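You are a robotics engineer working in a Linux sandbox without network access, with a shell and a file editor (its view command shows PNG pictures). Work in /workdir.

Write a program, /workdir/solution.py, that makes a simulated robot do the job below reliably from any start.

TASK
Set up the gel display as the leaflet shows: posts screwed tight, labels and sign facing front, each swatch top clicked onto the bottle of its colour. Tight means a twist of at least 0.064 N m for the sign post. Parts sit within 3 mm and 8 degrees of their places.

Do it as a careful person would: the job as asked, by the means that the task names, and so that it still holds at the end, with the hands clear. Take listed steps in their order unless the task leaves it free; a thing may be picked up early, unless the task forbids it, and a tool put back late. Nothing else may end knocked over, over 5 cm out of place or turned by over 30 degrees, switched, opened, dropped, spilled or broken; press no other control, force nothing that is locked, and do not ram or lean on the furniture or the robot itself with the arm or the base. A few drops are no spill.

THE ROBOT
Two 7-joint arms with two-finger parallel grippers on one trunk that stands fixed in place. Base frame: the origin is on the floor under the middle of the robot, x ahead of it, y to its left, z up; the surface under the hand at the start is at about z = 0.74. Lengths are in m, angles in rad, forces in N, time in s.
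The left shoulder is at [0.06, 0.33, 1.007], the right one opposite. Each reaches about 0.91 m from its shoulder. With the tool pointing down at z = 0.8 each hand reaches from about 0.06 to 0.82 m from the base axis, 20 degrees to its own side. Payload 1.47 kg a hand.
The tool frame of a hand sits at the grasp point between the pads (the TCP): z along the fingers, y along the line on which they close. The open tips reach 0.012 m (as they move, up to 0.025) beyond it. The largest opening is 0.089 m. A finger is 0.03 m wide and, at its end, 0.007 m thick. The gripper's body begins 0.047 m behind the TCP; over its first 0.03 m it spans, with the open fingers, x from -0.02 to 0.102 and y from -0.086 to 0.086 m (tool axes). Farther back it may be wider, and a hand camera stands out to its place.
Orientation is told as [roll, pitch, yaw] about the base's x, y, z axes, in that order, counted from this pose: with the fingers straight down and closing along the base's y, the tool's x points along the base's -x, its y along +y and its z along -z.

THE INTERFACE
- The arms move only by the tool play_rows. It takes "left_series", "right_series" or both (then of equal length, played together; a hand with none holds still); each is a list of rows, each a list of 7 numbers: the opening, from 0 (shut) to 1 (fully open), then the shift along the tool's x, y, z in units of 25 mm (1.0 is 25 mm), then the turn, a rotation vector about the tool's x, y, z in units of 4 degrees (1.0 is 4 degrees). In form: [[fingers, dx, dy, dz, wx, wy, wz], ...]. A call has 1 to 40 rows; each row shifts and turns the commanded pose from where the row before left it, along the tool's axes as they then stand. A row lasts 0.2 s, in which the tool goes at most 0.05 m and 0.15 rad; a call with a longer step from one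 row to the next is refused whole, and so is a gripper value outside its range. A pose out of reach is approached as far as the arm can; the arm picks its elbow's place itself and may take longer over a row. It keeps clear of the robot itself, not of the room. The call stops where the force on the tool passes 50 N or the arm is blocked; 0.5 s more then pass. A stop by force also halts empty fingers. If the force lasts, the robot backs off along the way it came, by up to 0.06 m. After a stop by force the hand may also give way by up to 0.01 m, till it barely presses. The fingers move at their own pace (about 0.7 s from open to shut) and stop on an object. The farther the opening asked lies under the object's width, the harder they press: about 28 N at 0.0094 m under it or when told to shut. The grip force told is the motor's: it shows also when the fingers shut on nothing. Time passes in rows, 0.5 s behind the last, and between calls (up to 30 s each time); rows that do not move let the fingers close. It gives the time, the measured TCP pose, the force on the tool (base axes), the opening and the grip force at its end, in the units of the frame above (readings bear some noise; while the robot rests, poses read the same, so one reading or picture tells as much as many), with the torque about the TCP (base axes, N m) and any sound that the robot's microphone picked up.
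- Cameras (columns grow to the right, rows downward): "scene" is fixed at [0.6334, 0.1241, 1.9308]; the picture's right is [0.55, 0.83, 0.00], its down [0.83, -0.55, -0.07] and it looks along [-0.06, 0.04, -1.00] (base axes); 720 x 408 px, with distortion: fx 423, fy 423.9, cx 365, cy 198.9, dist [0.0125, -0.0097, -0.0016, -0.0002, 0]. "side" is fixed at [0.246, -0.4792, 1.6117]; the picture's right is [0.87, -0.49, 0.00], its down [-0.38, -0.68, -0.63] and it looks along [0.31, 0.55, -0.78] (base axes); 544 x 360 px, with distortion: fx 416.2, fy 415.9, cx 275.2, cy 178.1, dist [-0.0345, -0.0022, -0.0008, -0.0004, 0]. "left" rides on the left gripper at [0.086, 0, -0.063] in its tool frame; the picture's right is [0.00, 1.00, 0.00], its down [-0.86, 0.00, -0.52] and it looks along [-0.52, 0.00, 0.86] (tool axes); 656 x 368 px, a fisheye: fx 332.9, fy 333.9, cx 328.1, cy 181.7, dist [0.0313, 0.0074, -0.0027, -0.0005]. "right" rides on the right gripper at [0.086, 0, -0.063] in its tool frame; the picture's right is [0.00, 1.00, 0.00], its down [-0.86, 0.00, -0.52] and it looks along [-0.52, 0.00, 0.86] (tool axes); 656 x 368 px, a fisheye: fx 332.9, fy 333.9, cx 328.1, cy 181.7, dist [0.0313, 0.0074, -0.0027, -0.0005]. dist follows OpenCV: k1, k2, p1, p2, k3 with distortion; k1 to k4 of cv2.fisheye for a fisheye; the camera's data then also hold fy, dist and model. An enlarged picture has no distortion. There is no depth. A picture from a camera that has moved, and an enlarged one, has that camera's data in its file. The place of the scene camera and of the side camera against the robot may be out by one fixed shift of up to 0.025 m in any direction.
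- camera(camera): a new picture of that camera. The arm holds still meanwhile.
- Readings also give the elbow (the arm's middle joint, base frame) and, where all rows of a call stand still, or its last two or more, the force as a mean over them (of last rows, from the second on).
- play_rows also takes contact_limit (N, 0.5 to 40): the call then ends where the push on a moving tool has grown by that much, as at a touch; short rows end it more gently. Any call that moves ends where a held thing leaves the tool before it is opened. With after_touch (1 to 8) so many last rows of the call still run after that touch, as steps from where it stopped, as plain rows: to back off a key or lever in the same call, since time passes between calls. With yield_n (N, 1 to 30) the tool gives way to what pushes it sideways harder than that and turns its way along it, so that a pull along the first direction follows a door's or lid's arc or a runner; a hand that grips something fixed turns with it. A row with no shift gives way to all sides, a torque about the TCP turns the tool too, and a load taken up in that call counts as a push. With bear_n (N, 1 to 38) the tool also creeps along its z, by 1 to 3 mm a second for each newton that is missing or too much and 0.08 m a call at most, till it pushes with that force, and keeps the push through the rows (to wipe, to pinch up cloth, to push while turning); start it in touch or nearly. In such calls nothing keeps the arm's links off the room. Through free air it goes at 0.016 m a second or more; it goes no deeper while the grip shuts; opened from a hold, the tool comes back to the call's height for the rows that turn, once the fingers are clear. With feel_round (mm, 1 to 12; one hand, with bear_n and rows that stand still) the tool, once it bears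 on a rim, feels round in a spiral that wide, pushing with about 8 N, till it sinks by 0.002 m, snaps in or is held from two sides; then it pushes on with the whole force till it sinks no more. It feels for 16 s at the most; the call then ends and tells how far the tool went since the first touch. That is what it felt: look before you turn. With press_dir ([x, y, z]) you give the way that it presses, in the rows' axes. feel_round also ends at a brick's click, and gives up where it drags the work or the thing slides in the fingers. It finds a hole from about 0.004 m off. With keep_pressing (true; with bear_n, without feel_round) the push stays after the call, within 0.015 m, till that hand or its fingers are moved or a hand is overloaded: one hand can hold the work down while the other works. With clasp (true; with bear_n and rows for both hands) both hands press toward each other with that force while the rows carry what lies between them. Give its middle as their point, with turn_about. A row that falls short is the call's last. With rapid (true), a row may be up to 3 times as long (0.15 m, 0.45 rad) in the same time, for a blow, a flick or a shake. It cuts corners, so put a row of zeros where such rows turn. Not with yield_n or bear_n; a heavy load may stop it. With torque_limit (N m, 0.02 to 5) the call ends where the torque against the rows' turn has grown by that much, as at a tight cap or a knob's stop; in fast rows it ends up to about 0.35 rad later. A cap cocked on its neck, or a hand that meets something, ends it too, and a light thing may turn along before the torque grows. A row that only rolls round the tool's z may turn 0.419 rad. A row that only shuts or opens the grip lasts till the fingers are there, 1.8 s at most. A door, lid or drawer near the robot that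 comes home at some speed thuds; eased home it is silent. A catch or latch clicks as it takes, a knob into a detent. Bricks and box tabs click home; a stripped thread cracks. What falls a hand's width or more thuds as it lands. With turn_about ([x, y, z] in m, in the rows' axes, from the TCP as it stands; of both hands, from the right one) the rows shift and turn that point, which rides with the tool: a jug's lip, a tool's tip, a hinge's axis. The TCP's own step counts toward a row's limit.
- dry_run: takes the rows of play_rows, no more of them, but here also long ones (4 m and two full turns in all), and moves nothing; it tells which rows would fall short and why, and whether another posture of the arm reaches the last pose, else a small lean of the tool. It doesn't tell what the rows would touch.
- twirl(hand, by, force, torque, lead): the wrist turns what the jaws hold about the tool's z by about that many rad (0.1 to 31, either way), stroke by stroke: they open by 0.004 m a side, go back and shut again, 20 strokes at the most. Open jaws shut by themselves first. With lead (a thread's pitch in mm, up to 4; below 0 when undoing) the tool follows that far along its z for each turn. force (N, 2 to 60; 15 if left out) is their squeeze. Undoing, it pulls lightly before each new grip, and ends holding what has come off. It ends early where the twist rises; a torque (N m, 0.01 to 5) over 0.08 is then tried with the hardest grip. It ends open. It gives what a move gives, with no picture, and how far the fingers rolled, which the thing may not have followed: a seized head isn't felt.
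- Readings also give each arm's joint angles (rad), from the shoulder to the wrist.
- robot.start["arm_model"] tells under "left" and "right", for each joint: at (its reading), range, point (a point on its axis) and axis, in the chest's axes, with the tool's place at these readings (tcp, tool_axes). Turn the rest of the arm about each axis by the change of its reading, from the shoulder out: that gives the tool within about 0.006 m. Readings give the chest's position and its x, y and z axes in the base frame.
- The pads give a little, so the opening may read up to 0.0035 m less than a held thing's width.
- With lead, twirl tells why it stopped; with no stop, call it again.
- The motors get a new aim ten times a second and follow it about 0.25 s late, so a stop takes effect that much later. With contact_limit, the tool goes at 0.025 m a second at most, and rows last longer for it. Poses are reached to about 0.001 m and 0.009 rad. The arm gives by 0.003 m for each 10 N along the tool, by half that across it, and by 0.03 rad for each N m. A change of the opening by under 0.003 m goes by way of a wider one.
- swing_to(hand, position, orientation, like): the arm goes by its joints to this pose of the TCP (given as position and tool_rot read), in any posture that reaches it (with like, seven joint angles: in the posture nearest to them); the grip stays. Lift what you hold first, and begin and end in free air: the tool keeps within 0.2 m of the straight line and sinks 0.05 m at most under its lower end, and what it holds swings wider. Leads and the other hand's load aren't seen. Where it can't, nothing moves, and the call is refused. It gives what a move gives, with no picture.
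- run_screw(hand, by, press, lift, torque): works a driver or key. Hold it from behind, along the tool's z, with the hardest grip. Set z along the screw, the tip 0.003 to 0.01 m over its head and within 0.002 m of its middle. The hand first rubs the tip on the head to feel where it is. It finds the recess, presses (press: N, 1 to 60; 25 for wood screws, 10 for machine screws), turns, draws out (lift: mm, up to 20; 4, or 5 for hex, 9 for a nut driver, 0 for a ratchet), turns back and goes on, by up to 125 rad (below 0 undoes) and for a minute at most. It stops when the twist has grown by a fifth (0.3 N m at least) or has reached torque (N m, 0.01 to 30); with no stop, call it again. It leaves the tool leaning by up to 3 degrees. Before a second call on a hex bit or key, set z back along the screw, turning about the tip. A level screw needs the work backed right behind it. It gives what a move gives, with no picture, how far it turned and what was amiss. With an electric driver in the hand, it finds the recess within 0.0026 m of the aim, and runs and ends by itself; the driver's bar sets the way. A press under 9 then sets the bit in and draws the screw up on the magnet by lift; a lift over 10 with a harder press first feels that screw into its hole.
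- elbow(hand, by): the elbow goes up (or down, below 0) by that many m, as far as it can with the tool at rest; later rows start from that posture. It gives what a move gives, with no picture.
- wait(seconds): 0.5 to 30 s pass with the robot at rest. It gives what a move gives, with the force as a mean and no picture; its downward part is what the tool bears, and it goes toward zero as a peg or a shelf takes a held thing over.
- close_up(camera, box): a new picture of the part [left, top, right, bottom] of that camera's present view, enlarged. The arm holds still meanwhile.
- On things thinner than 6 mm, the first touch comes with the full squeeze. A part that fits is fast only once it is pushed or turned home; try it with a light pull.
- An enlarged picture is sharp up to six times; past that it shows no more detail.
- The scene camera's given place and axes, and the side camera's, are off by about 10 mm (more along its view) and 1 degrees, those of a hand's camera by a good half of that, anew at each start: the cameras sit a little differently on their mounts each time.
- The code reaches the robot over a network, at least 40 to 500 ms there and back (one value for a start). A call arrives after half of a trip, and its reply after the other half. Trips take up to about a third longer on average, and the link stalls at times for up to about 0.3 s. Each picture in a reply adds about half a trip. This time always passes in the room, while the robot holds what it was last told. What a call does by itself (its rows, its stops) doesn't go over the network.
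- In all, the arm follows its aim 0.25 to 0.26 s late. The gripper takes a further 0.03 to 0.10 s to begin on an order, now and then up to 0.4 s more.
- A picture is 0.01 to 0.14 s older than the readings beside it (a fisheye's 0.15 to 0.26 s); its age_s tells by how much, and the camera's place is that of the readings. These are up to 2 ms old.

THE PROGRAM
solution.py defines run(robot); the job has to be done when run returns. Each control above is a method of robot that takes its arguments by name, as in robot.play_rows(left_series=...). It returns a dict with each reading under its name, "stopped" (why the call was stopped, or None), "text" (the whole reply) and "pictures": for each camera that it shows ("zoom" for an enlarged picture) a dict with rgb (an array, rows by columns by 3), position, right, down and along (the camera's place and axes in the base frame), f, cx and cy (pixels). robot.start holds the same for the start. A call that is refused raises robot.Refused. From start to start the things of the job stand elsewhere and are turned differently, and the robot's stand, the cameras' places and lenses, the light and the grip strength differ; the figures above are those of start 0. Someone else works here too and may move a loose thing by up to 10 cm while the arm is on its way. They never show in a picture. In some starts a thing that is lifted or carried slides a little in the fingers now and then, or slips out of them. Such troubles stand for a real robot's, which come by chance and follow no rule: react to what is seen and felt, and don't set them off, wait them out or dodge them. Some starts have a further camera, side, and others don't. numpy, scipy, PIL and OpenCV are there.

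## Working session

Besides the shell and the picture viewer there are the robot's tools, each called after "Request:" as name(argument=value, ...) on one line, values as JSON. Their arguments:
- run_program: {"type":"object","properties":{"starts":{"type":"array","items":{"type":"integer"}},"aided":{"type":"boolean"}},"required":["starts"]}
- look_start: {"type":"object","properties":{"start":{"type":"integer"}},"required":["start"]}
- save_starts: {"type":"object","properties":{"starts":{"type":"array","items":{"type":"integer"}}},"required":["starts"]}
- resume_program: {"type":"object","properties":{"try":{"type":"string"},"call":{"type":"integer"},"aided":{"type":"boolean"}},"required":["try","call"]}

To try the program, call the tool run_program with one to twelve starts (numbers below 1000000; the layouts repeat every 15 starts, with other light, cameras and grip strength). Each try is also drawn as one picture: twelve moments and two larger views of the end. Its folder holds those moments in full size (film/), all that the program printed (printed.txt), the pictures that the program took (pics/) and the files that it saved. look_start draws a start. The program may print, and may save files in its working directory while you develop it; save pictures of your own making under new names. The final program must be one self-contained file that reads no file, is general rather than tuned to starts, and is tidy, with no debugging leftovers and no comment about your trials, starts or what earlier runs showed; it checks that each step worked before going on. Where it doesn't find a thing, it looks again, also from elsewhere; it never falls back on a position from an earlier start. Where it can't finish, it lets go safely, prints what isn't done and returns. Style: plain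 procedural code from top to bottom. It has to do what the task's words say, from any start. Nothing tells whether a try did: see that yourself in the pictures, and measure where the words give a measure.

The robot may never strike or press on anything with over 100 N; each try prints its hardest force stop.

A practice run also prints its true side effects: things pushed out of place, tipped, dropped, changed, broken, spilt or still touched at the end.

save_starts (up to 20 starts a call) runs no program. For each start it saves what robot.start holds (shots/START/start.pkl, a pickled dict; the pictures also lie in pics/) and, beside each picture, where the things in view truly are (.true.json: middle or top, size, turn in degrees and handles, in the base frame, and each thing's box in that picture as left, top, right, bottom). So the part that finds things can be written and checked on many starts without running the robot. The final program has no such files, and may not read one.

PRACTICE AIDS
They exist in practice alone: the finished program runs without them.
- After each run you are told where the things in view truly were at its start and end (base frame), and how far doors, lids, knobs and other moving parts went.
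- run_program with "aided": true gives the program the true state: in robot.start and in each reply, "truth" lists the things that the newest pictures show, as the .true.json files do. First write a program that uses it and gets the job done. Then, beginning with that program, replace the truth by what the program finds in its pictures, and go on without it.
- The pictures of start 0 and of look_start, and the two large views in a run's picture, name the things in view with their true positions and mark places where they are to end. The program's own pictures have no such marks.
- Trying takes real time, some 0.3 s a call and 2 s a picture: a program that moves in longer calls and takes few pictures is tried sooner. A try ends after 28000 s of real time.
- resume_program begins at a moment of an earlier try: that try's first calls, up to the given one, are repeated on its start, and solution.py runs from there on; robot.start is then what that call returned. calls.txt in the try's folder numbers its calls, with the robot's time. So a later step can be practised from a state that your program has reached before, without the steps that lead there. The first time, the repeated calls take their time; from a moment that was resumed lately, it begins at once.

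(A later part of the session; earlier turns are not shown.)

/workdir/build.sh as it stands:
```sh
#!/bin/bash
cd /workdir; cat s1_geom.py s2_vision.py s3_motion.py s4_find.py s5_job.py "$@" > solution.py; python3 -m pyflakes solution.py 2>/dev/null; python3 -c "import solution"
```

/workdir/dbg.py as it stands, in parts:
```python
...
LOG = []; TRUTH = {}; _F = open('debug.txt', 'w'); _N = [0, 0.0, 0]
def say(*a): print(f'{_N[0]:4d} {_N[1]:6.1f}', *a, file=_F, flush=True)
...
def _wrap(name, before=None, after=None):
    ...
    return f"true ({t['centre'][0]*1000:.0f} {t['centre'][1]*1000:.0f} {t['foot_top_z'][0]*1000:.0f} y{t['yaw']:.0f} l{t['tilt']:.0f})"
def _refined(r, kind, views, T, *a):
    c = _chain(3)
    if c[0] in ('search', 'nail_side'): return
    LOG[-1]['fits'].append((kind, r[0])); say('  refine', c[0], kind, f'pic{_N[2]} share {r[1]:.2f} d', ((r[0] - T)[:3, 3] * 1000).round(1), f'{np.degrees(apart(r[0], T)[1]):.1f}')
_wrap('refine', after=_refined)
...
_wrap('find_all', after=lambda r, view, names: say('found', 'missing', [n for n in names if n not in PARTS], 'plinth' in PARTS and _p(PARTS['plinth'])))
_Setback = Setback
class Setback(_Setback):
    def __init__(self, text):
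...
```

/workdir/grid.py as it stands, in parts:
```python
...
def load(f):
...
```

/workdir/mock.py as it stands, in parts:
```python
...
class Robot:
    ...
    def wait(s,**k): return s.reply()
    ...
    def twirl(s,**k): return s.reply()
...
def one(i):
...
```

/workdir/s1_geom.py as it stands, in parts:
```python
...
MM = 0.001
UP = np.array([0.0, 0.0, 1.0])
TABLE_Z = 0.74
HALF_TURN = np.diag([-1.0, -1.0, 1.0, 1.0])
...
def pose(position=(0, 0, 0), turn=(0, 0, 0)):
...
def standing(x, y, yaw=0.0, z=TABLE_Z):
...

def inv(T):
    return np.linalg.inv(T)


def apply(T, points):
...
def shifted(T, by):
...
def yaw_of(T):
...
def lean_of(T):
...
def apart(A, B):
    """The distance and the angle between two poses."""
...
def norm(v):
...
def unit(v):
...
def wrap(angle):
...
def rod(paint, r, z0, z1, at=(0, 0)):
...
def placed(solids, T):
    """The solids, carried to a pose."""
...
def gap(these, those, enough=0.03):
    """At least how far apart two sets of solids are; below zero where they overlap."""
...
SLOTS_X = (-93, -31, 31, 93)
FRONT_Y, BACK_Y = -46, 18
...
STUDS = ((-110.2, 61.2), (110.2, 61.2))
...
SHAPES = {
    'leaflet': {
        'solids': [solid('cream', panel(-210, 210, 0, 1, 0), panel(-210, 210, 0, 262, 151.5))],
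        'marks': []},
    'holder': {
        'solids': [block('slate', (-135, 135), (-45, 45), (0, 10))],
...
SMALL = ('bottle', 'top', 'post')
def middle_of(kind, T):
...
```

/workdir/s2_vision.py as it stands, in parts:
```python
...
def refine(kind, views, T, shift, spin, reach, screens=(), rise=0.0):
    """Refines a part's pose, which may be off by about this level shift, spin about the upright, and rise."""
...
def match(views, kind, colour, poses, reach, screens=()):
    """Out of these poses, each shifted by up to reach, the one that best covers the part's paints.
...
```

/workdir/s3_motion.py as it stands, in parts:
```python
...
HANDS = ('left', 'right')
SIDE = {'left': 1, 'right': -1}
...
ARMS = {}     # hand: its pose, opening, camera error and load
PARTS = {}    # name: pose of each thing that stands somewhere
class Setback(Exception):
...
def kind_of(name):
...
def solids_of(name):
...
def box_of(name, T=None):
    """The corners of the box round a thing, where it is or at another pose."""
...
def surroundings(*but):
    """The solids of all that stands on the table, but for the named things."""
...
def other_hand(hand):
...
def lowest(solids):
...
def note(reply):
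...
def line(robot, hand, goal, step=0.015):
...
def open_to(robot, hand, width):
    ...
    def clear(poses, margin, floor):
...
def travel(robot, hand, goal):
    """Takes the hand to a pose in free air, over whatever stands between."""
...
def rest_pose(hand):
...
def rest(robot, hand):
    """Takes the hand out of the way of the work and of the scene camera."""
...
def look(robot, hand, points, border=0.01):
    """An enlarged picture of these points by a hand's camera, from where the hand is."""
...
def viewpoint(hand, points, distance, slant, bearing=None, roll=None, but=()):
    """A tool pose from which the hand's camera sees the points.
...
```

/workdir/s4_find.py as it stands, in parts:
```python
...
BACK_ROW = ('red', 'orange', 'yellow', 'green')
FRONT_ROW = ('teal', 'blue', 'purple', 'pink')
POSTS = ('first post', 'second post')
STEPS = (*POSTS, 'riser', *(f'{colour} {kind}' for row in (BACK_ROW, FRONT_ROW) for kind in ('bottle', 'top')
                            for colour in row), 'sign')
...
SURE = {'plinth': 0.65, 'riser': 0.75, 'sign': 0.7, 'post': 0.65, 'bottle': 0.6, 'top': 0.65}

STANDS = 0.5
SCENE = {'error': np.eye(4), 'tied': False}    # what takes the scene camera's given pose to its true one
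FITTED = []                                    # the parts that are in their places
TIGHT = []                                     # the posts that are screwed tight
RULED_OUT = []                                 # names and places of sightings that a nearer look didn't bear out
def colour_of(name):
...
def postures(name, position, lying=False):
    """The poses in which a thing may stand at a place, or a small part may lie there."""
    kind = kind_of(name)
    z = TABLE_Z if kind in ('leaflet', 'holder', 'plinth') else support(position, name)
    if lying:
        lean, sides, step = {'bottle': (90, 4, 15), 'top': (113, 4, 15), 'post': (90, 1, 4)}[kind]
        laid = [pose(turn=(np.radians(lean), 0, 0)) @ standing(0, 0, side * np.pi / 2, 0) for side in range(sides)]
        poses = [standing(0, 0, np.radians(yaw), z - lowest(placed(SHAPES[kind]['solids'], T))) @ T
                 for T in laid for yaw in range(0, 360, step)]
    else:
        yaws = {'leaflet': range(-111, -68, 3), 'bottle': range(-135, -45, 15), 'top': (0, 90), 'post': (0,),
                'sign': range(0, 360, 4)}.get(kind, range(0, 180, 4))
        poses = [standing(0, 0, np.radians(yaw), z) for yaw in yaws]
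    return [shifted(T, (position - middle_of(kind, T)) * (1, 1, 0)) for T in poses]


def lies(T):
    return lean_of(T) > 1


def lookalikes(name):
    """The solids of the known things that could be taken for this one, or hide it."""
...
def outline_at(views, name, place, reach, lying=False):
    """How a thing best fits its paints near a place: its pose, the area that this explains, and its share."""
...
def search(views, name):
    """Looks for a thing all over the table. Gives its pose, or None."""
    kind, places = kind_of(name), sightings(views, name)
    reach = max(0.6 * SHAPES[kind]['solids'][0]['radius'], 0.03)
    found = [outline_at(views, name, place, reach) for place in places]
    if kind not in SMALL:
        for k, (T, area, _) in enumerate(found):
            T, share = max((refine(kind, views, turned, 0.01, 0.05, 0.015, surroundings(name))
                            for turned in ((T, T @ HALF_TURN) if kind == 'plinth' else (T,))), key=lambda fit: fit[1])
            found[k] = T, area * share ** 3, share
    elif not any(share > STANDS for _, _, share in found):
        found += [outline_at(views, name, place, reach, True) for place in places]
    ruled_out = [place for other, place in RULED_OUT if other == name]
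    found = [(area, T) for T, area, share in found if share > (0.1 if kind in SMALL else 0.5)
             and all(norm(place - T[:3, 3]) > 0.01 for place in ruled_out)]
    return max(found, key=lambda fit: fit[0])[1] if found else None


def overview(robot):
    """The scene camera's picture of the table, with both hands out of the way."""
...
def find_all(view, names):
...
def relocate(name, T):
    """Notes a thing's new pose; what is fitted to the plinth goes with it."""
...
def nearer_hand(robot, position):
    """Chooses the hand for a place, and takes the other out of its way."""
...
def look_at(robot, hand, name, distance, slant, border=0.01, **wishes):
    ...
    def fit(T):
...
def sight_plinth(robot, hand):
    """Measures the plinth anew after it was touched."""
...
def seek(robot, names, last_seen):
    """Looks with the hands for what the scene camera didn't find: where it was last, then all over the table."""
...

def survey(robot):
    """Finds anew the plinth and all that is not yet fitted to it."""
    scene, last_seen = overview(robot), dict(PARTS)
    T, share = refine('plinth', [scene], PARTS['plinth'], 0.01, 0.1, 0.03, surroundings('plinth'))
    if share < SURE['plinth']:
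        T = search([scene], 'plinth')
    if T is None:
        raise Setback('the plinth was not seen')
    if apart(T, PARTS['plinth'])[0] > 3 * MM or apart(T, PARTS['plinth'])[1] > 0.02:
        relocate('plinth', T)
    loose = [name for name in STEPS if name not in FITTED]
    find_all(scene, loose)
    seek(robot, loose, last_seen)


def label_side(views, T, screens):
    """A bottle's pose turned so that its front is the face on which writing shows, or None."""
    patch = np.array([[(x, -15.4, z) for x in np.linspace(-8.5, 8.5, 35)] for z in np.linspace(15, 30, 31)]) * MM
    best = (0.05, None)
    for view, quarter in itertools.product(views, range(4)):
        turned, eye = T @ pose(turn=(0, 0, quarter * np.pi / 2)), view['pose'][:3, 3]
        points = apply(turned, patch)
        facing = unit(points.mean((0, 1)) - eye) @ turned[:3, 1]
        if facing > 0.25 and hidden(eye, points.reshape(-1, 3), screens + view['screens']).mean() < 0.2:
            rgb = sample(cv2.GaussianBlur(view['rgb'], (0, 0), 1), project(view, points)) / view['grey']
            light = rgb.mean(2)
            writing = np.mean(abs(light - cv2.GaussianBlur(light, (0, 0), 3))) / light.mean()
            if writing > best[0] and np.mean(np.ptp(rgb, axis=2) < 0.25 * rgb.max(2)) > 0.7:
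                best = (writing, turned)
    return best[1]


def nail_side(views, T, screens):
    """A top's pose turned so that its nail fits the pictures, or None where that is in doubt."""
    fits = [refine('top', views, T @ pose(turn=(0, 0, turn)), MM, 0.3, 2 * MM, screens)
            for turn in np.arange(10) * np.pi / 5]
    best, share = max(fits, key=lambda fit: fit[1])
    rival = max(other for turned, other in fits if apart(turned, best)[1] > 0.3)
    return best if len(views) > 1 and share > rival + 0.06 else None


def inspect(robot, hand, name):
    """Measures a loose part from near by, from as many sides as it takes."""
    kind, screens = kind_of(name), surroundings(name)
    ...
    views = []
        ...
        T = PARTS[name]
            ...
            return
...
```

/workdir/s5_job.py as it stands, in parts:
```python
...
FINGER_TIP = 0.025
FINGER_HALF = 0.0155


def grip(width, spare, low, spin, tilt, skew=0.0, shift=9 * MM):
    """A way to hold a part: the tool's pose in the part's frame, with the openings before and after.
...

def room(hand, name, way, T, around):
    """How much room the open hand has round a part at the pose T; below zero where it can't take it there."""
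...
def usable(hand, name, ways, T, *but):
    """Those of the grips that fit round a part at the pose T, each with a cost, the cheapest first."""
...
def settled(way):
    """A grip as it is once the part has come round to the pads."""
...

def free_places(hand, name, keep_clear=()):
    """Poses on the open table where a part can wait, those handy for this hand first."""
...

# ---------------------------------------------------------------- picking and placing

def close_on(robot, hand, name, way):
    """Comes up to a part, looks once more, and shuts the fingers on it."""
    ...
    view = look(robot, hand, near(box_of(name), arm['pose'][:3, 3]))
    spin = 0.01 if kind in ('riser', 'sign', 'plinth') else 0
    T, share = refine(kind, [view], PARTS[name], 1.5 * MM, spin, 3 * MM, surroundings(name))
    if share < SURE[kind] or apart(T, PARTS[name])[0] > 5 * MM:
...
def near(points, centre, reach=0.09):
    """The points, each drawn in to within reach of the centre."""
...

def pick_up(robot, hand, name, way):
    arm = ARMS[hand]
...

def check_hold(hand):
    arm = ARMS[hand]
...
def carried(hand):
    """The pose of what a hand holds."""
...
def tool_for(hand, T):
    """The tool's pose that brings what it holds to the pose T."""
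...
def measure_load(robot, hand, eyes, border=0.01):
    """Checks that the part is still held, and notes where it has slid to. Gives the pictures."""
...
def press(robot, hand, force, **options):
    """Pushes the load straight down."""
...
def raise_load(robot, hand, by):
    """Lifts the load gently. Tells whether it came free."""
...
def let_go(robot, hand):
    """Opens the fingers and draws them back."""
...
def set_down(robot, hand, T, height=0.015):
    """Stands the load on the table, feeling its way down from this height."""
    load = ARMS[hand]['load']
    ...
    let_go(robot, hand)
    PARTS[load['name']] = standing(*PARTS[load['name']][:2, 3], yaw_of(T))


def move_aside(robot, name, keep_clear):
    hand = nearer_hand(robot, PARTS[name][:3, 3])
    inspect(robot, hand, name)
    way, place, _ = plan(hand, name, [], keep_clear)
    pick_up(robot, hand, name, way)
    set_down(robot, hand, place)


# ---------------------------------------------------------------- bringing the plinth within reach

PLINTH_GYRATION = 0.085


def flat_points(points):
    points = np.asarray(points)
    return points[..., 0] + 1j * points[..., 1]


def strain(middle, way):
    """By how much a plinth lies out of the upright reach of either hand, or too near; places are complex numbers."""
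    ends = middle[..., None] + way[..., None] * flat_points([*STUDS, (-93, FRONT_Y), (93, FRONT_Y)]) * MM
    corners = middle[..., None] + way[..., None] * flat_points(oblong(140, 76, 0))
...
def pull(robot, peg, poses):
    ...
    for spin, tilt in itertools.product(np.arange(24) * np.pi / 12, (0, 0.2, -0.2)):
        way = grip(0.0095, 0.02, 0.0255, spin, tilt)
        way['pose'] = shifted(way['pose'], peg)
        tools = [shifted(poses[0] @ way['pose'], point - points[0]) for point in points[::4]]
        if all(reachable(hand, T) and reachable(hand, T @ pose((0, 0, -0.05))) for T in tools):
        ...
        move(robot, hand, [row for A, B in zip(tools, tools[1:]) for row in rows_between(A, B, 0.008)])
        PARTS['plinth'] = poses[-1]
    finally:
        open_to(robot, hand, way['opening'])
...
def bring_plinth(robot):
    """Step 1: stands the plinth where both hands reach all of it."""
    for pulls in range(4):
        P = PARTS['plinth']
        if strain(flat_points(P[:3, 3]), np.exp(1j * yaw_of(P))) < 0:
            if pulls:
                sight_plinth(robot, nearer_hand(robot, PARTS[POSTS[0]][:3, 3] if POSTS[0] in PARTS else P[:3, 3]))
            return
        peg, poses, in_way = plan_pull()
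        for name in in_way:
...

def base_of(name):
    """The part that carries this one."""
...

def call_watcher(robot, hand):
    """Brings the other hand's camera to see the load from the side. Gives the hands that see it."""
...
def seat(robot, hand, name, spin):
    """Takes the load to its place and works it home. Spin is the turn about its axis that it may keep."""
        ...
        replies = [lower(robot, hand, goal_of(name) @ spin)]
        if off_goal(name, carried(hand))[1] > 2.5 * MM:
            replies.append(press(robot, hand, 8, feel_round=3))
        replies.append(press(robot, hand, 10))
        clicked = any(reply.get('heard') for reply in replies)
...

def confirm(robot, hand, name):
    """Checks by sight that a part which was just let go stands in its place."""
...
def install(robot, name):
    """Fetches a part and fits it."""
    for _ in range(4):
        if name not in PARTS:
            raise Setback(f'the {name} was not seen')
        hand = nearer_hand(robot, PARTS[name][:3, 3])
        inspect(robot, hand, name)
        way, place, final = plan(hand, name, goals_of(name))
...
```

```bash
cd /workdir; export OMP_NUM_THREADS=1; python3 - <<'E'
def sub(s,a,b):
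    assert s.count(a)==1,a
    return s.replace(a,b)
def between(s,a,b,new):
    i=s.index(a); j=s.index(b,i) if b else len(s)
    return s[:i]+new+s[j:]
s=open('s4_find.py').read()
s=sub(s,"STANDS = 0.5\n","")
s=sub(s,"share > STANDS","share > 0.3")
s=sub(s,"""        laid = [pose(turn=(np.radians(lean), 0, 0)) @ standing(0, 0, side * np.pi / 2, 0) for side in range(sides)]
        poses = [standing(0, 0, np.radians(yaw), z - lowest(placed(SHAPES[kind]['solids'], T))) @ T
                 for T in laid for yaw in range(0, 360, step)]
""","""        laid = [resting(kind, pose(turn=(np.radians(lean), 0, 0)) @ spun(side * np.pi / 2)) for side in range(sides)]
        poses = [standing(0, 0, np.radians(yaw), z) @ T for T in laid for yaw in range(0, 360, step)]
""")
s=sub(s,"""def lies(T):
    return lean_of(T) > 1
""","""def resting(kind, T):
    \"\"\"A part's pose, moved so that it rests on the origin.\"\"\"
    return shifted(T, -np.r_[middle_of(kind, T)[:2], lowest(placed(SHAPES[kind]['solids'], T))])


def lies(T):
    return lean_of(T) > 1
""")
s=between(s,"def survey(","def label_side(","")
s=sub(s,"turned, eye = T @ pose(turn=(0, 0, quarter * np.pi / 2)), view","turned, eye = T @ spun(quarter * np.pi / 2), view")
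s=sub(s,"refine('top', views, T @ pose(turn=(0, 0, turn)), MM, 0.3, 2 * MM, screens)\n            for turn in","refine('top', views, T @ spun(turn), MM, 0.3, 2 * MM, screens) for turn in")
s=between(s,"def inspect(",None,'''def lying_side(kind, views, T, screens):
    """A lying part's pose, rolled or turned end for end so that it fits the pictures; None from one picture."""
    middle = pose(middle_of(kind, T))
    starts = [T, middle @ HALF_TURN @ inv(middle) @ T] if kind == 'post' else [T @ spun(k * np.pi / 2) for k in range(4)]
    fits = [refine(kind, views, start, 3 * MM, 0.15, 6 * MM, screens) for start in starts]
    return max(fits, key=lambda fit: fit[1])[0] if len(views) > 1 else None


def first_sight(view, name):
    """A part's rough pose in a picture of the place where it was seen, or None where its paint doesn't show."""
    kind, T = kind_of(name), PARTS[name]
    if kind in SMALL:
        fits = [outline_at([view], name, middle_of(kind, T), 0.025, lying) for lying in (False, True)]
    else:
        fits = [match([view], kind, colour_of(name), [T], 0.025, lookalikes(name))]
    T, area, _ = max(fits, key=lambda fit: fit[1])
    return T if area > 0 else None


def inspect(robot, hand, name):
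    """Measures a loose part from near by, from as many sides as it takes."""
    kind, screens, seen_at = kind_of(name), surroundings(name), PARTS[name][:3, 3]
    distance, slant = {'bottle': (0.17, 0.7), 'top': (0.16, 0.85), 'post': (0.26, 0.9)}.get(kind, (0.27, 0.7))
    front = yaw_of(PARTS[name]) - np.pi / 2 if kind in ('bottle', 'sign') else -2.2 * SIDE[hand]
    views = []
    for turn in np.arange(4) * np.pi / 2 * SIDE[hand]:
        view = look_at(robot, hand, name, distance, 0.35 if lies(PARTS[name]) else slant,
                       0.01 if views else 0.025, bearing=front + turn)
        T = PARTS[name] if views else first_sight(view, name)
        if T is None:
            break
        spin = 0.2 if lies(T) or kind == 'bottle' else 0 if kind in SMALL else 0.03
        away = unit((T - view['pose'])[:3, 3] * (1, 1, 0))
        T, share = max((refine(kind, views + [view], shifted(T, k * away), 3 * MM, spin, 4 * MM, screens)
                        for k in ((0, -7 * MM, 7 * MM) if kind == 'post' else (0,))), key=lambda fit: fit[1])
        if share < (0.4 if kind == 'top' else SURE[kind]):
            continue
        views.append(view)
        PARTS[name] = T
        if lies(T):
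            T = lying_side(kind, views, T, screens)
        elif kind in ('bottle', 'top'):
            T = (label_side if kind == 'bottle' else nail_side)(views, T, screens)
        if T is not None:
            PARTS[name] = refine(kind, views, T, MM, spin, 1.5 * MM, screens)[0]
            return
    if len(views) < 2:
        RULED_OUT.append((name, seen_at))
        raise Setback(f'the {name} is not where it was seen')
    raise Setback(f'the front of the {name} was not made out')


# ---------------------------------------------------------------- checking the display


def base_of(name):
    """The part that carries this one."""
    colour = colour_of(name)
    return f'{colour} bottle' if kind_of(name) == 'top' else 'riser' if colour in BACK_ROW else 'plinth'


def goal_of(name):
    """A part's place on the display, as the leaflet shows it."""
    kind, colour, P = kind_of(name), colour_of(name), PARTS['plinth']
    if kind == 'top':
        x, y, z = apply(PARTS[base_of(name)], (0, 0, 0.062))
        return standing(x, y, yaw_of(P), z)
    if colour in BACK_ROW:
        x, y = apply(PARTS['riser'], (SLOTS_X[BACK_ROW.index(colour)] * MM, 0, 0))[:2]
        return standing(x, y, yaw_of(P), TABLE_Z + 0.056)
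    if kind == 'bottle':
        return P @ pose(np.array([SLOTS_X[FRONT_ROW.index(colour)], FRONT_Y, 14]) * MM)
    if kind == 'post':
        return P @ pose(np.array([*STUDS[POSTS.index(name)], 22 if name in TIGHT else 25]) * MM)
    return P @ pose(np.array((0, BACK_Y, 22) if kind == 'riser' else (0, STUDS[0][1], 172)) * MM)


def goals_of(name):
    """A part's place, in each of the turns that look alike."""
    count = {'post': 8, 'riser': 2}.get(kind_of(name), 1)
    return [goal_of(name) @ spun(2 * np.pi * k / count) for k in range(count)]


def off_goal(name, T):
    """How far a pose is from a part's place: sideways, in height and in angle."""
    off = (T - goal_of(name))[:3, 3]
    turned = lean_of(T) if kind_of(name) == 'post' else min(apart(T, goal)[1] for goal in goals_of(name))
    return norm(off[:2]), off[2], turned


def at_place(name):
    """Whether a part stands at its place, however well."""
    return name in PARTS and norm((PARTS[name] - goal_of(name))[:3, 3]) < 0.011 and not lies(PARTS[name])


def sits_well(name, turn=0.12):
    aside, high, turned = off_goal(name, PARTS[name])
    return aside < 4 * MM and high < 3 * MM and turned < turn


def see_at_place(robot, hand, name, views, least):
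    """Looks for a part at its place: in these pictures, then in a new one from the front. Tells whether it is there."""
    kind = kind_of(name)
    spin = {'post': 0, 'bottle': 0.05, 'top': 0.05}.get(kind, 0.01)
    PARTS[name] = goal_of(name)
    for again in (True, False):
        for height in (0, 5 * MM):
            T, share = refine(kind, views, shifted(goal_of(name), height * UP), 1.5 * MM, spin, 4 * MM,
                              surroundings(name), 1.5 * MM if len(views) > 1 else 0)
            if share > least:
                PARTS[name] = T
                return True
        if again:
            views = [look_at(robot, hand, name, 0.22, 0.7, bearing=yaw_of(PARTS['plinth']) - np.pi / 2)]
    del PARTS[name]
    return False


def audit(robot):
    """Looks over the display from the front, and strikes off what doesn't sit well. Gives the parts that stand on it."""
    front = yaw_of(PARTS['plinth']) - np.pi / 2
    hand = nearer_hand(robot, apply(PARTS['plinth'], (0, -0.3, 0)))
    coming = [name for name in STEPS if name not in FITTED][:1]
    box = np.vstack([box_of('plinth'), *(box_of(name, goal_of(name)) for name in FITTED + coming)])
    views = []
    for turn in (-0.5, 0.5):
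        travel(robot, hand, viewpoint(hand, box, 0.36, 0.85, front + turn, but=PARTS))
        views.append(look(robot, hand, box))
    T, share = refine('plinth', views, PARTS['plinth'], 5 * MM, 0.03, 0.01, surroundings('plinth'))
    if share < SURE['plinth']:
        raise Setback('the plinth has moved')
    relocate('plinth', T)
    there = []
    for name in sorted(FITTED + coming, key=STEPS.index):
        last_seen = PARTS.get(name)
        if base_of(name) in ('plinth', *there) and see_at_place(robot, hand, name, views, 0.75):
            there.append(name)
        elif last_seen is not None:
            PARTS[name] = last_seen
    FITTED[:] = [name for name in FITTED if name in there and sits_well(name)]
    TIGHT[:] = [name for name in TIGHT if name in FITTED]
    return there


def survey(robot):
    """Finds anew the plinth, what stands on it and what is still loose."""
    scene, last_seen = overview(robot), dict(PARTS)
    T, share = refine('plinth', [scene], PARTS['plinth'], 0.01, 0.1, 0.03, surroundings('plinth'))
    if share < SURE['plinth']:
        T = search([scene], 'plinth')
    if T is None:
        raise Setback('the plinth was not seen')
    relocate('plinth', T)
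    there = audit(robot)
    loose = [name for name in STEPS if name not in there]
    find_all(scene, loose)
    seek(robot, loose, last_seen)
    if not all(name in PARTS for name in loose):
        RULED_OUT.clear()
        find_all(scene, [name for name in loose if name not in PARTS])
''')
open('s4_find.py','w').write(s)

s=open('s1_geom.py').read()
s=sub(s,"def inv(T):","""def spun(angle):
    return pose(turn=(0, 0, angle))


def inv(T):""")
open('s1_geom.py','w').write(s)

s=open('s5_job.py').read()
s=between(s,"def grip(","def room(",'''def grip(width, spare, low, spin, tilt, skew=0.0, shift=9 * MM, at=(0, 0)):
    """A way to hold a part: the tool's pose in the part's frame, with the openings before and after.

    The pads reach down to the height low. The tool is spun about the part's upright axis, tilted
    about the line on which it closes, and skewed across it; a skewed part comes round to the pads.
    """
    corner = -np.clip(tilt / 0.4, -1, 1) * shift
    pinch = standing(*at, spin, low + (FINGER_HALF - abs(corner)) * np.sin(abs(tilt))) @ pose(turn=(0, np.pi, 0))
    tool = pose(turn=(0, tilt, 0)) @ pose((-corner, 0, -FINGER_TIP))
    middle = pose((0, 0, -0.012))
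    return {'pose': pinch @ middle @ pose(turn=(skew, 0, 0)) @ inv(middle) @ tool, 'held': inv(pinch @ tool), 'width': width,
            'opening': width + spare, 'tilt': abs(tilt), 'cost': abs(tilt) + 1.5 * abs(skew) + 10 * norm(at)}


@functools.cache
def grips(kind):
    """The ways to hold a part that stands."""
    tilts, halves = np.radians([0, 10, -10, 20, -20, 30, -30, 40, -40, 50, -50]), (0, np.pi)
    if kind == 'sign':
        return [grip(0.014, 0.025 + 0.06 * abs(skew), 0.028, spin, tilt, skew)
                for spin, tilt, skew in itertools.product(halves, tilts[:5], np.radians(np.arange(-40, 41, 5)))]
    if kind == 'riser':
        by_sides = [grip(0.048, 0.018 + 0.05 * abs(skew), 0.012, spin, tilt, skew, 0, (x, 0))
                    for spin, tilt, skew, x in itertools.product(halves, tilts, np.radians([0, 8, -8]),
                                                                 (0, 0.035, -0.035, 0.07, -0.07, 0.105, -0.105))
                    if abs(tilt) > 0.4 or not x]
        by_pockets = [grip(0.031, 0.013, 0.0355, spin + np.pi / 2, side * tilt, 0, FINGER_HALF - 3 * MM, (x, 0))
                      for spin, side, tilt, x in itertools.product(halves, (1, -1), np.radians(np.arange(30, 61, 5)),
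                                                                   (0, 0.062, -0.062))]
        return by_sides + by_pockets
    low = {'bottle': 0.045, 'top': 0.002, 'post': 0.108}[kind]
    return [grip(WIDTH[kind], 0.016, low, spin, tilt) for spin, tilt in itertools.product(np.arange(24) * np.pi / 12, tilts)]


def lying_grips(name, slants):
    """Ways to hold a small part that lies, with the tool leaning toward its head by these angles (degrees)."""
    kind, T = kind_of(name), PARTS[name]
    heading, floor = np.arctan2(T[1, 2], T[0, 2]), lowest(solids_of(name))
    low = {'bottle': 0.043, 'top': -0.008, 'post': 0.1}[kind]
    ways = []
    for slant, turn in itertools.product(np.radians(slants), (0, np.pi)):
        corner = standing(*T[:2, 3], heading, floor + 2.5 * MM) @ pose((low + 2 * FINGER_HALF * np.cos(slant), 0, 0))
        tool = corner @ pose(turn=(0, np.pi + slant, 0)) @ pose((FINGER_HALF, 0, -FINGER_TIP)) @ spun(turn)
        ways.append({'pose': inv(T) @ tool, 'held': inv(tool) @ T, 'width': WIDTH[kind], 'opening': WIDTH[kind] + 0.016,
                     'cost': abs(slant - np.radians(slants[0]))})
    return ways


def standoff(name, T):
    """The pose, back along the tool, at which the fingers are just clear of a part that they would hold at T."""
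    if kind_of(name) not in SMALL:
        return T @ pose((0, 0, -0.05))
    corners = apply(inv(T), box_of(name, np.eye(4)))
    return T @ pose((0, 0, min(corners[:, 2].min() - FINGER_TIP, -0.02) - 0.008))


''')
s=sub(s,"FINGER_HALF = 0.0155\n","FINGER_HALF = 0.0155\nWIDTH = {'bottle': 0.018, 'top': 0.024, 'post': 0.014}\n")
s=between(s,"def free_places(","# ---------------------------------------------------------------- picking",'''def free_places(hand, name, posture, keep_clear=()):
    """Poses on the open table where a part can wait in a posture, those handy for this hand first."""
    around = surroundings(name) + list(keep_clear)
    spots = sorted(itertools.product(np.arange(0.34, 0.66, 0.03), np.arange(-0.38, 0.48, 0.03)),
                   key=lambda spot: norm(np.subtract(spot, (0.42, 0.28 * SIDE[hand]))))
    for (x, y), yaw in itertools.product(spots, np.arange(12) * np.pi / 6):
        T = standing(x, y, yaw) @ posture
        corners = box_of(name, T)
        if (corners[:, 0].min() > 0.3 and -0.42 < corners[:, 1].min() and corners[:, 1].max() < 0.53
                and gap(placed(SHAPES[kind_of(name)]['solids'], T), around, 0.045) >= 0.045):
            yield T


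def way_station(hand, name, ways, posture, onward=(), keep_clear=()):
    """One of these grips and a free place to which it takes a part, where one of the onward grips fits; or None."""
    for T in itertools.islice(free_places(hand, name, posture, keep_clear), 240 if ways else 0):
        if not onward or usable(hand, name, onward, T):
            for way in ways[:12]:
                if usable(hand, name, [settled(way)], T):
                    return way, T, False


def plan_lying(hand, name, keep_clear):
    """A grip and a free place to stand a lying part up, or else to lay it where that can be done."""
    kind, T = kind_of(name), PARTS[name]
    slanted, steep = lying_grips(name, (45, 35, 55)), lying_grips(name, (0, 15, 30))
    upturned = resting(kind, pose(turn=unit(np.cross(T[:3, 2], UP)) * np.pi / 2) @ T)
    if kind == 'top':    # it is let go leaning, a little over the table, and rights itself
        upturned = shifted(upturned, 6 * MM * UP)
    for ways, posture, onward in ((slanted, upturned, ()), (steep, resting(kind, T), slanted)):
        found = way_station(hand, name, [way for _, way in usable(hand, name, ways, T)], posture, onward, keep_clear)
        if found:
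            return found


def plan(hand, name, goals, keep_clear=()):
    """A grip that takes a part to one of its goals or, failing that, to a place from which another grip does.

    Gives the grip, the pose to which it takes the part, and whether that is a goal; or None.
    """
    kind = kind_of(name)
    if lies(PARTS[name]):
        return plan_lying(hand, name, keep_clear)
    steepest = {'post': 0.8, 'sign': 0.4}.get(kind, 0.2)
    here = usable(hand, name, grips(kind), PARTS[name])
    direct = [(cost + more, way, goal) for cost, way in [pair for pair in here if pair[1]['tilt'] < steepest][:40]
              for goal in goals for more, _ in usable(hand, name, [settled(way)], goal)]
    if direct:
        return *min(direct, key=lambda option: option[0])[1:], True
    upright = [way for way in grips(kind) if way['cost'] == 0]
    onward = [way for goal in goals[:2] for _, way in usable(hand, name, upright, goal)[:8]]
    if onward or not goals:
        return way_station(hand, name, [way for _, way in here], np.eye(4), onward, keep_clear)


def choose(robot, hand, name, goals, keep_clear=()):
    """Plans with this hand or else with the other. Gives the hand and its plan, or None."""
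    for hand in (hand, other_hand(hand)):
        rest(robot, other_hand(hand))
        found = plan(hand, name, goals, keep_clear)
        if found:
            return hand, *found


def grip_in_place(robot, name):
    """A hand and an upright grip for a part that stands at its place."""
    upright = [way for way in grips(kind_of(name)) if way['cost'] < 0.2]
    for hand in sorted(HANDS, key=lambda hand: apart(ARMS[hand]['pose'], PARTS[name])[0]):
        rest(robot, other_hand(hand))
        ways = usable(hand, name, [way for way in upright if kind_of(name) != 'post' or not way['tilt']], PARTS[name])
        if ways:
            return hand, ways[0][1]
    raise Setback(f'no grip was found for the {name} at its place')


''')
s=sub(s,"""    spin = 0.01 if kind in ('riser', 'sign', 'plinth') else 0
""","""    spin = 0 if kind in SMALL else 0.01
""")
s=between(s,"def pick_up(","def check_hold(",'''def take_hold(robot, hand, name, way):
    arm = ARMS[hand]
    close_on(robot, hand, name, way)
    short = (inv(arm['pose']) @ PARTS.pop(name) @ way['pose'])[:3, 3]
    arm['load'] = {'name': name, 'pose': shifted(way['held'], short * (1, 0, 1)), 'way': settled(way)}


def pick_up(robot, hand, name, way):
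    take_hold(robot, hand, name, way)
    line(robot, hand, shifted(ARMS[hand]['pose'], 0.025 * UP), 0.005)
    open_to(robot, hand, 0)
    check_hold(hand)
    if kind_of(name) not in SMALL:
        measure_load(robot, hand, [hand])


''')
s=sub(s,"""    PARTS[load['name']] = standing(*PARTS[load['name']][:2, 3], yaw_of(T))
""","""    if not lies(T):
        PARTS[load['name']] = standing(*PARTS[load['name']][:2, 3], yaw_of(T))
""")
s=sub(s,'"""Stands the load on the table, feeling','"""Puts the load on the table, feeling')
s=between(s,"def move_aside(","# ---------------------------------------------------------------- bringing",'''def move_aside(robot, name, keep_clear):
    hand = nearer_hand(robot, PARTS[name][:3, 3])
    inspect(robot, hand, name)
    found = choose(robot, hand, name, [], keep_clear)
    if not found:
        raise Setback(f'no grip was found to move the {name} aside')
    hand, way, place, _ = found
    pick_up(robot, hand, name, way)
    set_down(robot, hand, place)


def make_room(robot, name):
    """Moves away the loose bottle or top that stands nearest to a part."""
    loose = [other for other in PARTS if kind_of(other) in ('bottle', 'top') and other not in (name, *FITTED)]
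    gaps = {other: gap(solids_of(other), solids_of(name), 0.1) for other in loose}
    if not gaps or min(gaps.values()) >= 0.1:
        raise Setback(f'no grip was found for the {name}')
    move_aside(robot, min(gaps, key=gaps.get), placed([rod(None, 70, -50, 100)], pose(PARTS[name][:3, 3])))


''')
s=sub(s,"""        way = grip(0.0095, 0.02, 0.0255, spin, tilt)
        way['pose'] = shifted(way['pose'], peg)
""","""        way = grip(0.0095, 0.02, 0.0245, spin, tilt, at=peg[:2])
""")
s=sub(s,"        PARTS['plinth'] = poses[-1]\n","        relocate('plinth', poses[-1])\n")
s=sub(s,"""    for pulls in range(4):
        P = PARTS['plinth']
        if strain(flat_points(P[:3, 3]), np.exp(1j * yaw_of(P))) < 0:
            if pulls:
                sight_plinth(robot, nearer_hand(robot, PARTS[POSTS[0]][:3, 3] if POSTS[0] in PARTS else P[:3, 3]))
            return
""","""    for _ in range(4):
        P = PARTS['plinth']
        if strain(flat_points(P[:3, 3]), np.exp(1j * yaw_of(P))) < (0.01 if FITTED else 0):
            return
""")
s=between(s,"def base_of(","def call_watcher(","")
s=sub(s,"""        if off_goal(name, carried(hand))[1] > 2.5 * MM:
            replies.append(press(robot, hand, 8, feel_round=3))
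""","""        for options in ({}, {'feel_round': 3}):
            if off_goal(name, carried(hand))[1] > 2.5 * MM:
                replies.append(press(robot, hand, 8, **options))
""")
s=between(s,"def confirm(",None,'''def fetch(robot, name):
    """Brings a loose part to its place and lets it go there. Gives the hand that did it."""
    for _ in range(6):
        if name not in PARTS:
            raise Setback(f'the {name} was not seen')
        hand = nearer_hand(robot, PARTS[name][:3, 3])
        inspect(robot, hand, name)
        found = choose(robot, hand, name, goals_of(name))
        if not found:
            make_room(robot, name)
            continue
        hand, way, place, final = found
        pick_up(robot, hand, name, way)
        if final:
            seat(robot, hand, name, inv(goal_of(name)) @ place)
            let_go(robot, hand)
            rest(robot, other_hand(hand))
            return hand
        set_down(robot, hand, place)
    raise Setback(f'the {name} could not be brought to its place')


def adjust(robot, name):
    """Turns a part that stands at its place to the front, and presses it home. Gives the hand that did it."""
    hand, way = grip_in_place(robot, name)
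    take_hold(robot, hand, name, way)
    check_hold(hand)
    if kind_of(name) in ('bottle', 'top'):
        T = carried(hand)
        line(robot, hand, tool_for(hand, T @ spun(wrap(yaw_of(goal_of(name)) - yaw_of(T)))))
    press(robot, hand, 12)
    press(robot, hand, 1)
    let_go(robot, hand)
    return hand


def install(robot, name):
    """Fits a part, and checks by sight that it sits well."""
    kind = kind_of(name)
    hand = adjust(robot, name) if at_place(name) else fetch(robot, name)
    for again, turn in ((True, 0.07 if kind == 'bottle' else 0.1), (True, 0.1), (False, 0.12)):
        view = look(robot, hand, near(box_of(name), ARMS[hand]['pose'][:3, 3], 0.13))
        if not see_at_place(robot, hand, name, [view], SURE[kind]):
            break
        if sits_well(name, turn):
            FITTED.append(name)
            return
        if not again or kind not in ('bottle', 'top'):
            break
        hand = adjust(robot, name)
    raise Setback(f'the {name} does not sit well in its place')


def tighten(robot, name):
    """Screws a post that stands on its stud tight."""
    hand, way = grip_in_place(robot, name)
    close_on(robot, hand, name, way)
    tight = any('rose to the torque' in note(robot.twirl(hand=hand, by=25, force=20, torque=0.1, lead=1.0))['text']
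                for _ in range(3))
    open_to(robot, hand, way['opening'])
    line(robot, hand, shifted(ARMS[hand]['pose'], 0.06 * UP), 0.008)
    if not tight:
        raise Setback(f'the {name} did not get tight')
    TIGHT.append(name)
    PARTS[name] = goal_of(name)
    sight_plinth(robot, hand)


def free_hand(robot, hand):
    """Puts what a hand still holds on the table."""
    arm = ARMS[hand]
    note(robot.wait(seconds=0.5))
    if arm['width'] < 5 * MM:
        arm['load'] = None
    if not arm['load']:
        return
    rest(robot, other_hand(hand))
    name = arm['load']['name']
    if not raise_load(robot, hand, 0.015):
        press(robot, hand, 2)
        return let_go(robot, hand)
    for posture in (np.eye(4), shifted(resting(kind_of(name), carried(hand)), 6 * MM * UP)):
        found = way_station(hand, name, [arm['load']['way']], posture)
        if found:
            return set_down(robot, hand, found[1], 0.08)
    raise Setback(f'no place was found to put down the {name}')


def open_steps():
    return [name for name in STEPS if name not in FITTED or name in POSTS and name not in TIGHT]


def work(robot):
    """Does the steps that are still open, in the leaflet's order."""
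    if 'riser' not in FITTED:
        bring_plinth(robot)
    for name in open_steps():
        if name not in FITTED:
            install(robot, name)
        if name in POSTS:
            tighten(robot, name)
    audit(robot)
    if open_steps():
        raise Setback('the last look shows that not all sits well')


def attempt(step, *arguments):
    """Runs a step, and tells whether it went through. No trouble may keep the robot from letting go safely."""
    try:
        step(*arguments)
        return True
    except Exception as trouble:
        print('Setback:', str(trouble)[:90])
        return False


def carry_on(robot):
    for hand in HANDS:
        free_hand(robot, hand)
    (survey if SCENE['tied'] else get_bearings)(robot)
    work(robot)


def run(robot):
    for hand in HANDS:
        ARMS[hand] = {'opening': 1.0, 'drift': np.eye(4), 'error': np.eye(4), 'grey': np.ones(3), 'load': None}
    note(robot.start)
    for hand in HANDS:
        attempt(swing, robot, hand, rest_pose(hand))
    setbacks = []
    while setbacks.count(len(open_steps())) < 5 and not attempt(carry_on, robot):
        setbacks.append(len(open_steps()))
    for step, hand in itertools.product((free_hand, rest), HANDS):
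        attempt(step, robot, hand)
    print('Not done: ' + ', '.join(open_steps()) if open_steps() else 'The display is set up.')
''')
open('s5_job.py','w').write(s)

s=open('dbg.py').read()
s=sub(s,"if c[0] in ('search', 'nail_side'): return","if c[0] in ('search', 'nail_side'): return\n    if 'audit' in c and c[0] != 'audit' and r[1] > .85 and apart(r[0], T)[0] < .002 and apart(r[0], T)[1] < .07: LOG[-1]['fits'].append((kind, r[0])); return")
s=sub(s,"def _refined(r, kind, views, T, *a):","def _refined(r, kind, views, T, *a, **k):")
s=sub(s,"_Setback = Setback\n","""_wrap('adjust', before=lambda robot, name: say('ADJUST', name))
_wrap('make_room', before=lambda robot, name: say('ROOM', name))
_wrap('audit', after=lambda r, robot: say('AUDIT there', len(r), 'fitted', len(FITTED)))
_attempt = attempt
def attempt(step, *a):
    def traced(*a):
        try: step(*a)
        except Exception as e:
            if not isinstance(e, _Setback): say('ERROR', _tb.format_exc())
            raise
    return _attempt(traced, *a)
_Setback = Setback
""")
open('dbg.py','w').write(s)
E
./build.sh; cat mock.py
```

```text
"""Kinematic stand-in for the robot with perfect vision, to try the planners offline."""
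import pickle,json,sys,time,numpy as np,traceback
from scipy.spatial.transform import Rotation as R
import solution as S
L=pickle.load(open('/workdir/layouts.pkl','rb'))
class Robot:
    class Refused(Exception): pass
    def __init__(s,i):
        s.start=pickle.load(open(f'/workdir/shots/{i}/start.pkl','rb'));s.T={};s.w={};s.rows=0;s.calls=0;s.want=0
        for h in S.HANDS:
            s.T[h]=S.pose(s.start[h+'_position']);s.T[h][:3,:3]=S.DOWN;s.w[h]=0.0885
    def reply(s):
        s.calls+=1;r={'stopped':None,'text':'rose to the torque','t':s.rows*.2,'heard':'snap'}
        for h in S.HANDS:
            r[h+'_position']=s.T[h][:3,3].copy();r[h+'_tool_rot']=R.from_matrix(s.T[h][:3,:3]@S.DOWN).as_euler('xyz');r[h+'_width']=s.w[h];r[h+'_joint angles']=S.posture_for(h,s.T[h])
        return r
    def play_rows(s,**k):
        for h in S.HANDS:
            for row in k.get(h+'_series',[]):
                d=np.array(row[1:4])*.025;w=np.array(row[4:])*np.radians(4)
                assert np.linalg.norm(d)<.05 and np.linalg.norm(w)<.15,row
                s.T[h]=s.T[h]@S.pose(d,w);s.w[h]=row[0]*.0885 or s.want;s.rows+=1
            if h+'_series' in k and k.get('contact_limit',9)<4: s.T[h]=S.shifted(s.T[h],.004*S.UP)
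        return s.reply()
    def swing_to(s,hand,position,orientation,like):
        s.T[hand]=S.pose(position);s.T[hand][:3,:3]=R.from_euler('xyz',orientation).as_matrix()@S.DOWN;return s.reply()
    def wait(s,**k): return s.reply()
    def elbow(s,**k): return s.reply()
    def twirl(s,**k): return s.reply()
    def close_up(s,camera,box):
        C=s.T[camera]@S.MOUNT if camera in s.T else np.eye(4);s.calls+=1
        return {'pictures':{'zoom':dict(rgb=np.zeros((9,9,3),np.uint8),f=500,cx=4,cy=4,position=C[:3,3],right=C[:3,0],down=C[:3,1],along=C[:3,2])}}
S.refine=lambda kind,views,T,*a:(T,1.0)
S.match=lambda views,kind,colour,poses,*a:(poses[0],1,1.0)
S.align=lambda shape,views,place,spread,*a:(np.zeros(len(spread)),1.0)
S.label_side=lambda views,T,s:T
S.nail_side=lambda views,T,s:T if len(views)>1 else None
S.table_grey=lambda v:np.ones(3)
S.fit_load=lambda robot,hand,eyes,b=0:(S.ARMS[hand]['load']['pose'],1.0,[S.look(robot,e,S.box_of('plinth')) for e in eyes])
S.survey=lambda robot:[S.rest(robot,h) for h in S.HANDS]
_close=S.close_on
OUT=[]
def close_on(robot,hand,name,way):
    robot.want=way['width'];w=name.split()
    OUT.append(f"{w[0][:3]}{w[-1][0].upper()}{hand[0] if (hand=='left')!=(w[-1] in('bottle','riser')) else ''}"+(f"{np.degrees(way['cost']):.0f}" if way['cost'] else ''))
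    _close(robot,hand,name,way)
S.close_on=close_on
def one(i):
    if L[i] is None: return f'{i} none'
    S.PARTS.clear();S.FITTED.clear();S.TIGHT.clear();OUT.clear();r=Robot(i);t0=time.time();rng=np.random.default_rng(i)
    def bearings(robot):
        S.PARTS.update(L[i])
        for n in S.THINGS:
            if n not in S.PARTS and 'top' in n: S.PARTS[n]=S.standing(.5+.05*S.THINGS.index(n)%4,-.4)
            if n in S.PARTS and 'top' in n: S.PARTS[n]=S.standing(*S.PARTS[n][:2,3],rng.uniform(-3,3))
        for h in S.HANDS: S.calibrate(robot,h)
    S.get_bearings=bearings
    try: S.run(r);e=''
    except S.Setback as x: e='FAIL '+str(x)+' @'+'>'.join(f.name for f in traceback.extract_tb(x.__traceback__)[2:])
    P=S.PARTS['plinth']
    return f"{i} P({P[0,3]:.2f},{P[1,3]:.2f},{np.degrees(S.yaw_of(P)):.0f}) {' '.join(OUT)} t={r.rows*.2:.0f} calls={r.calls} cpu={time.time()-t0:.0f} {e}"
if __name__=='__main__':
    from multiprocessing import Pool
    with Pool(2) as p:
        for o in p.imap(one,list(map(int,sys.argv[1:]))): print(o,flush=True)
```

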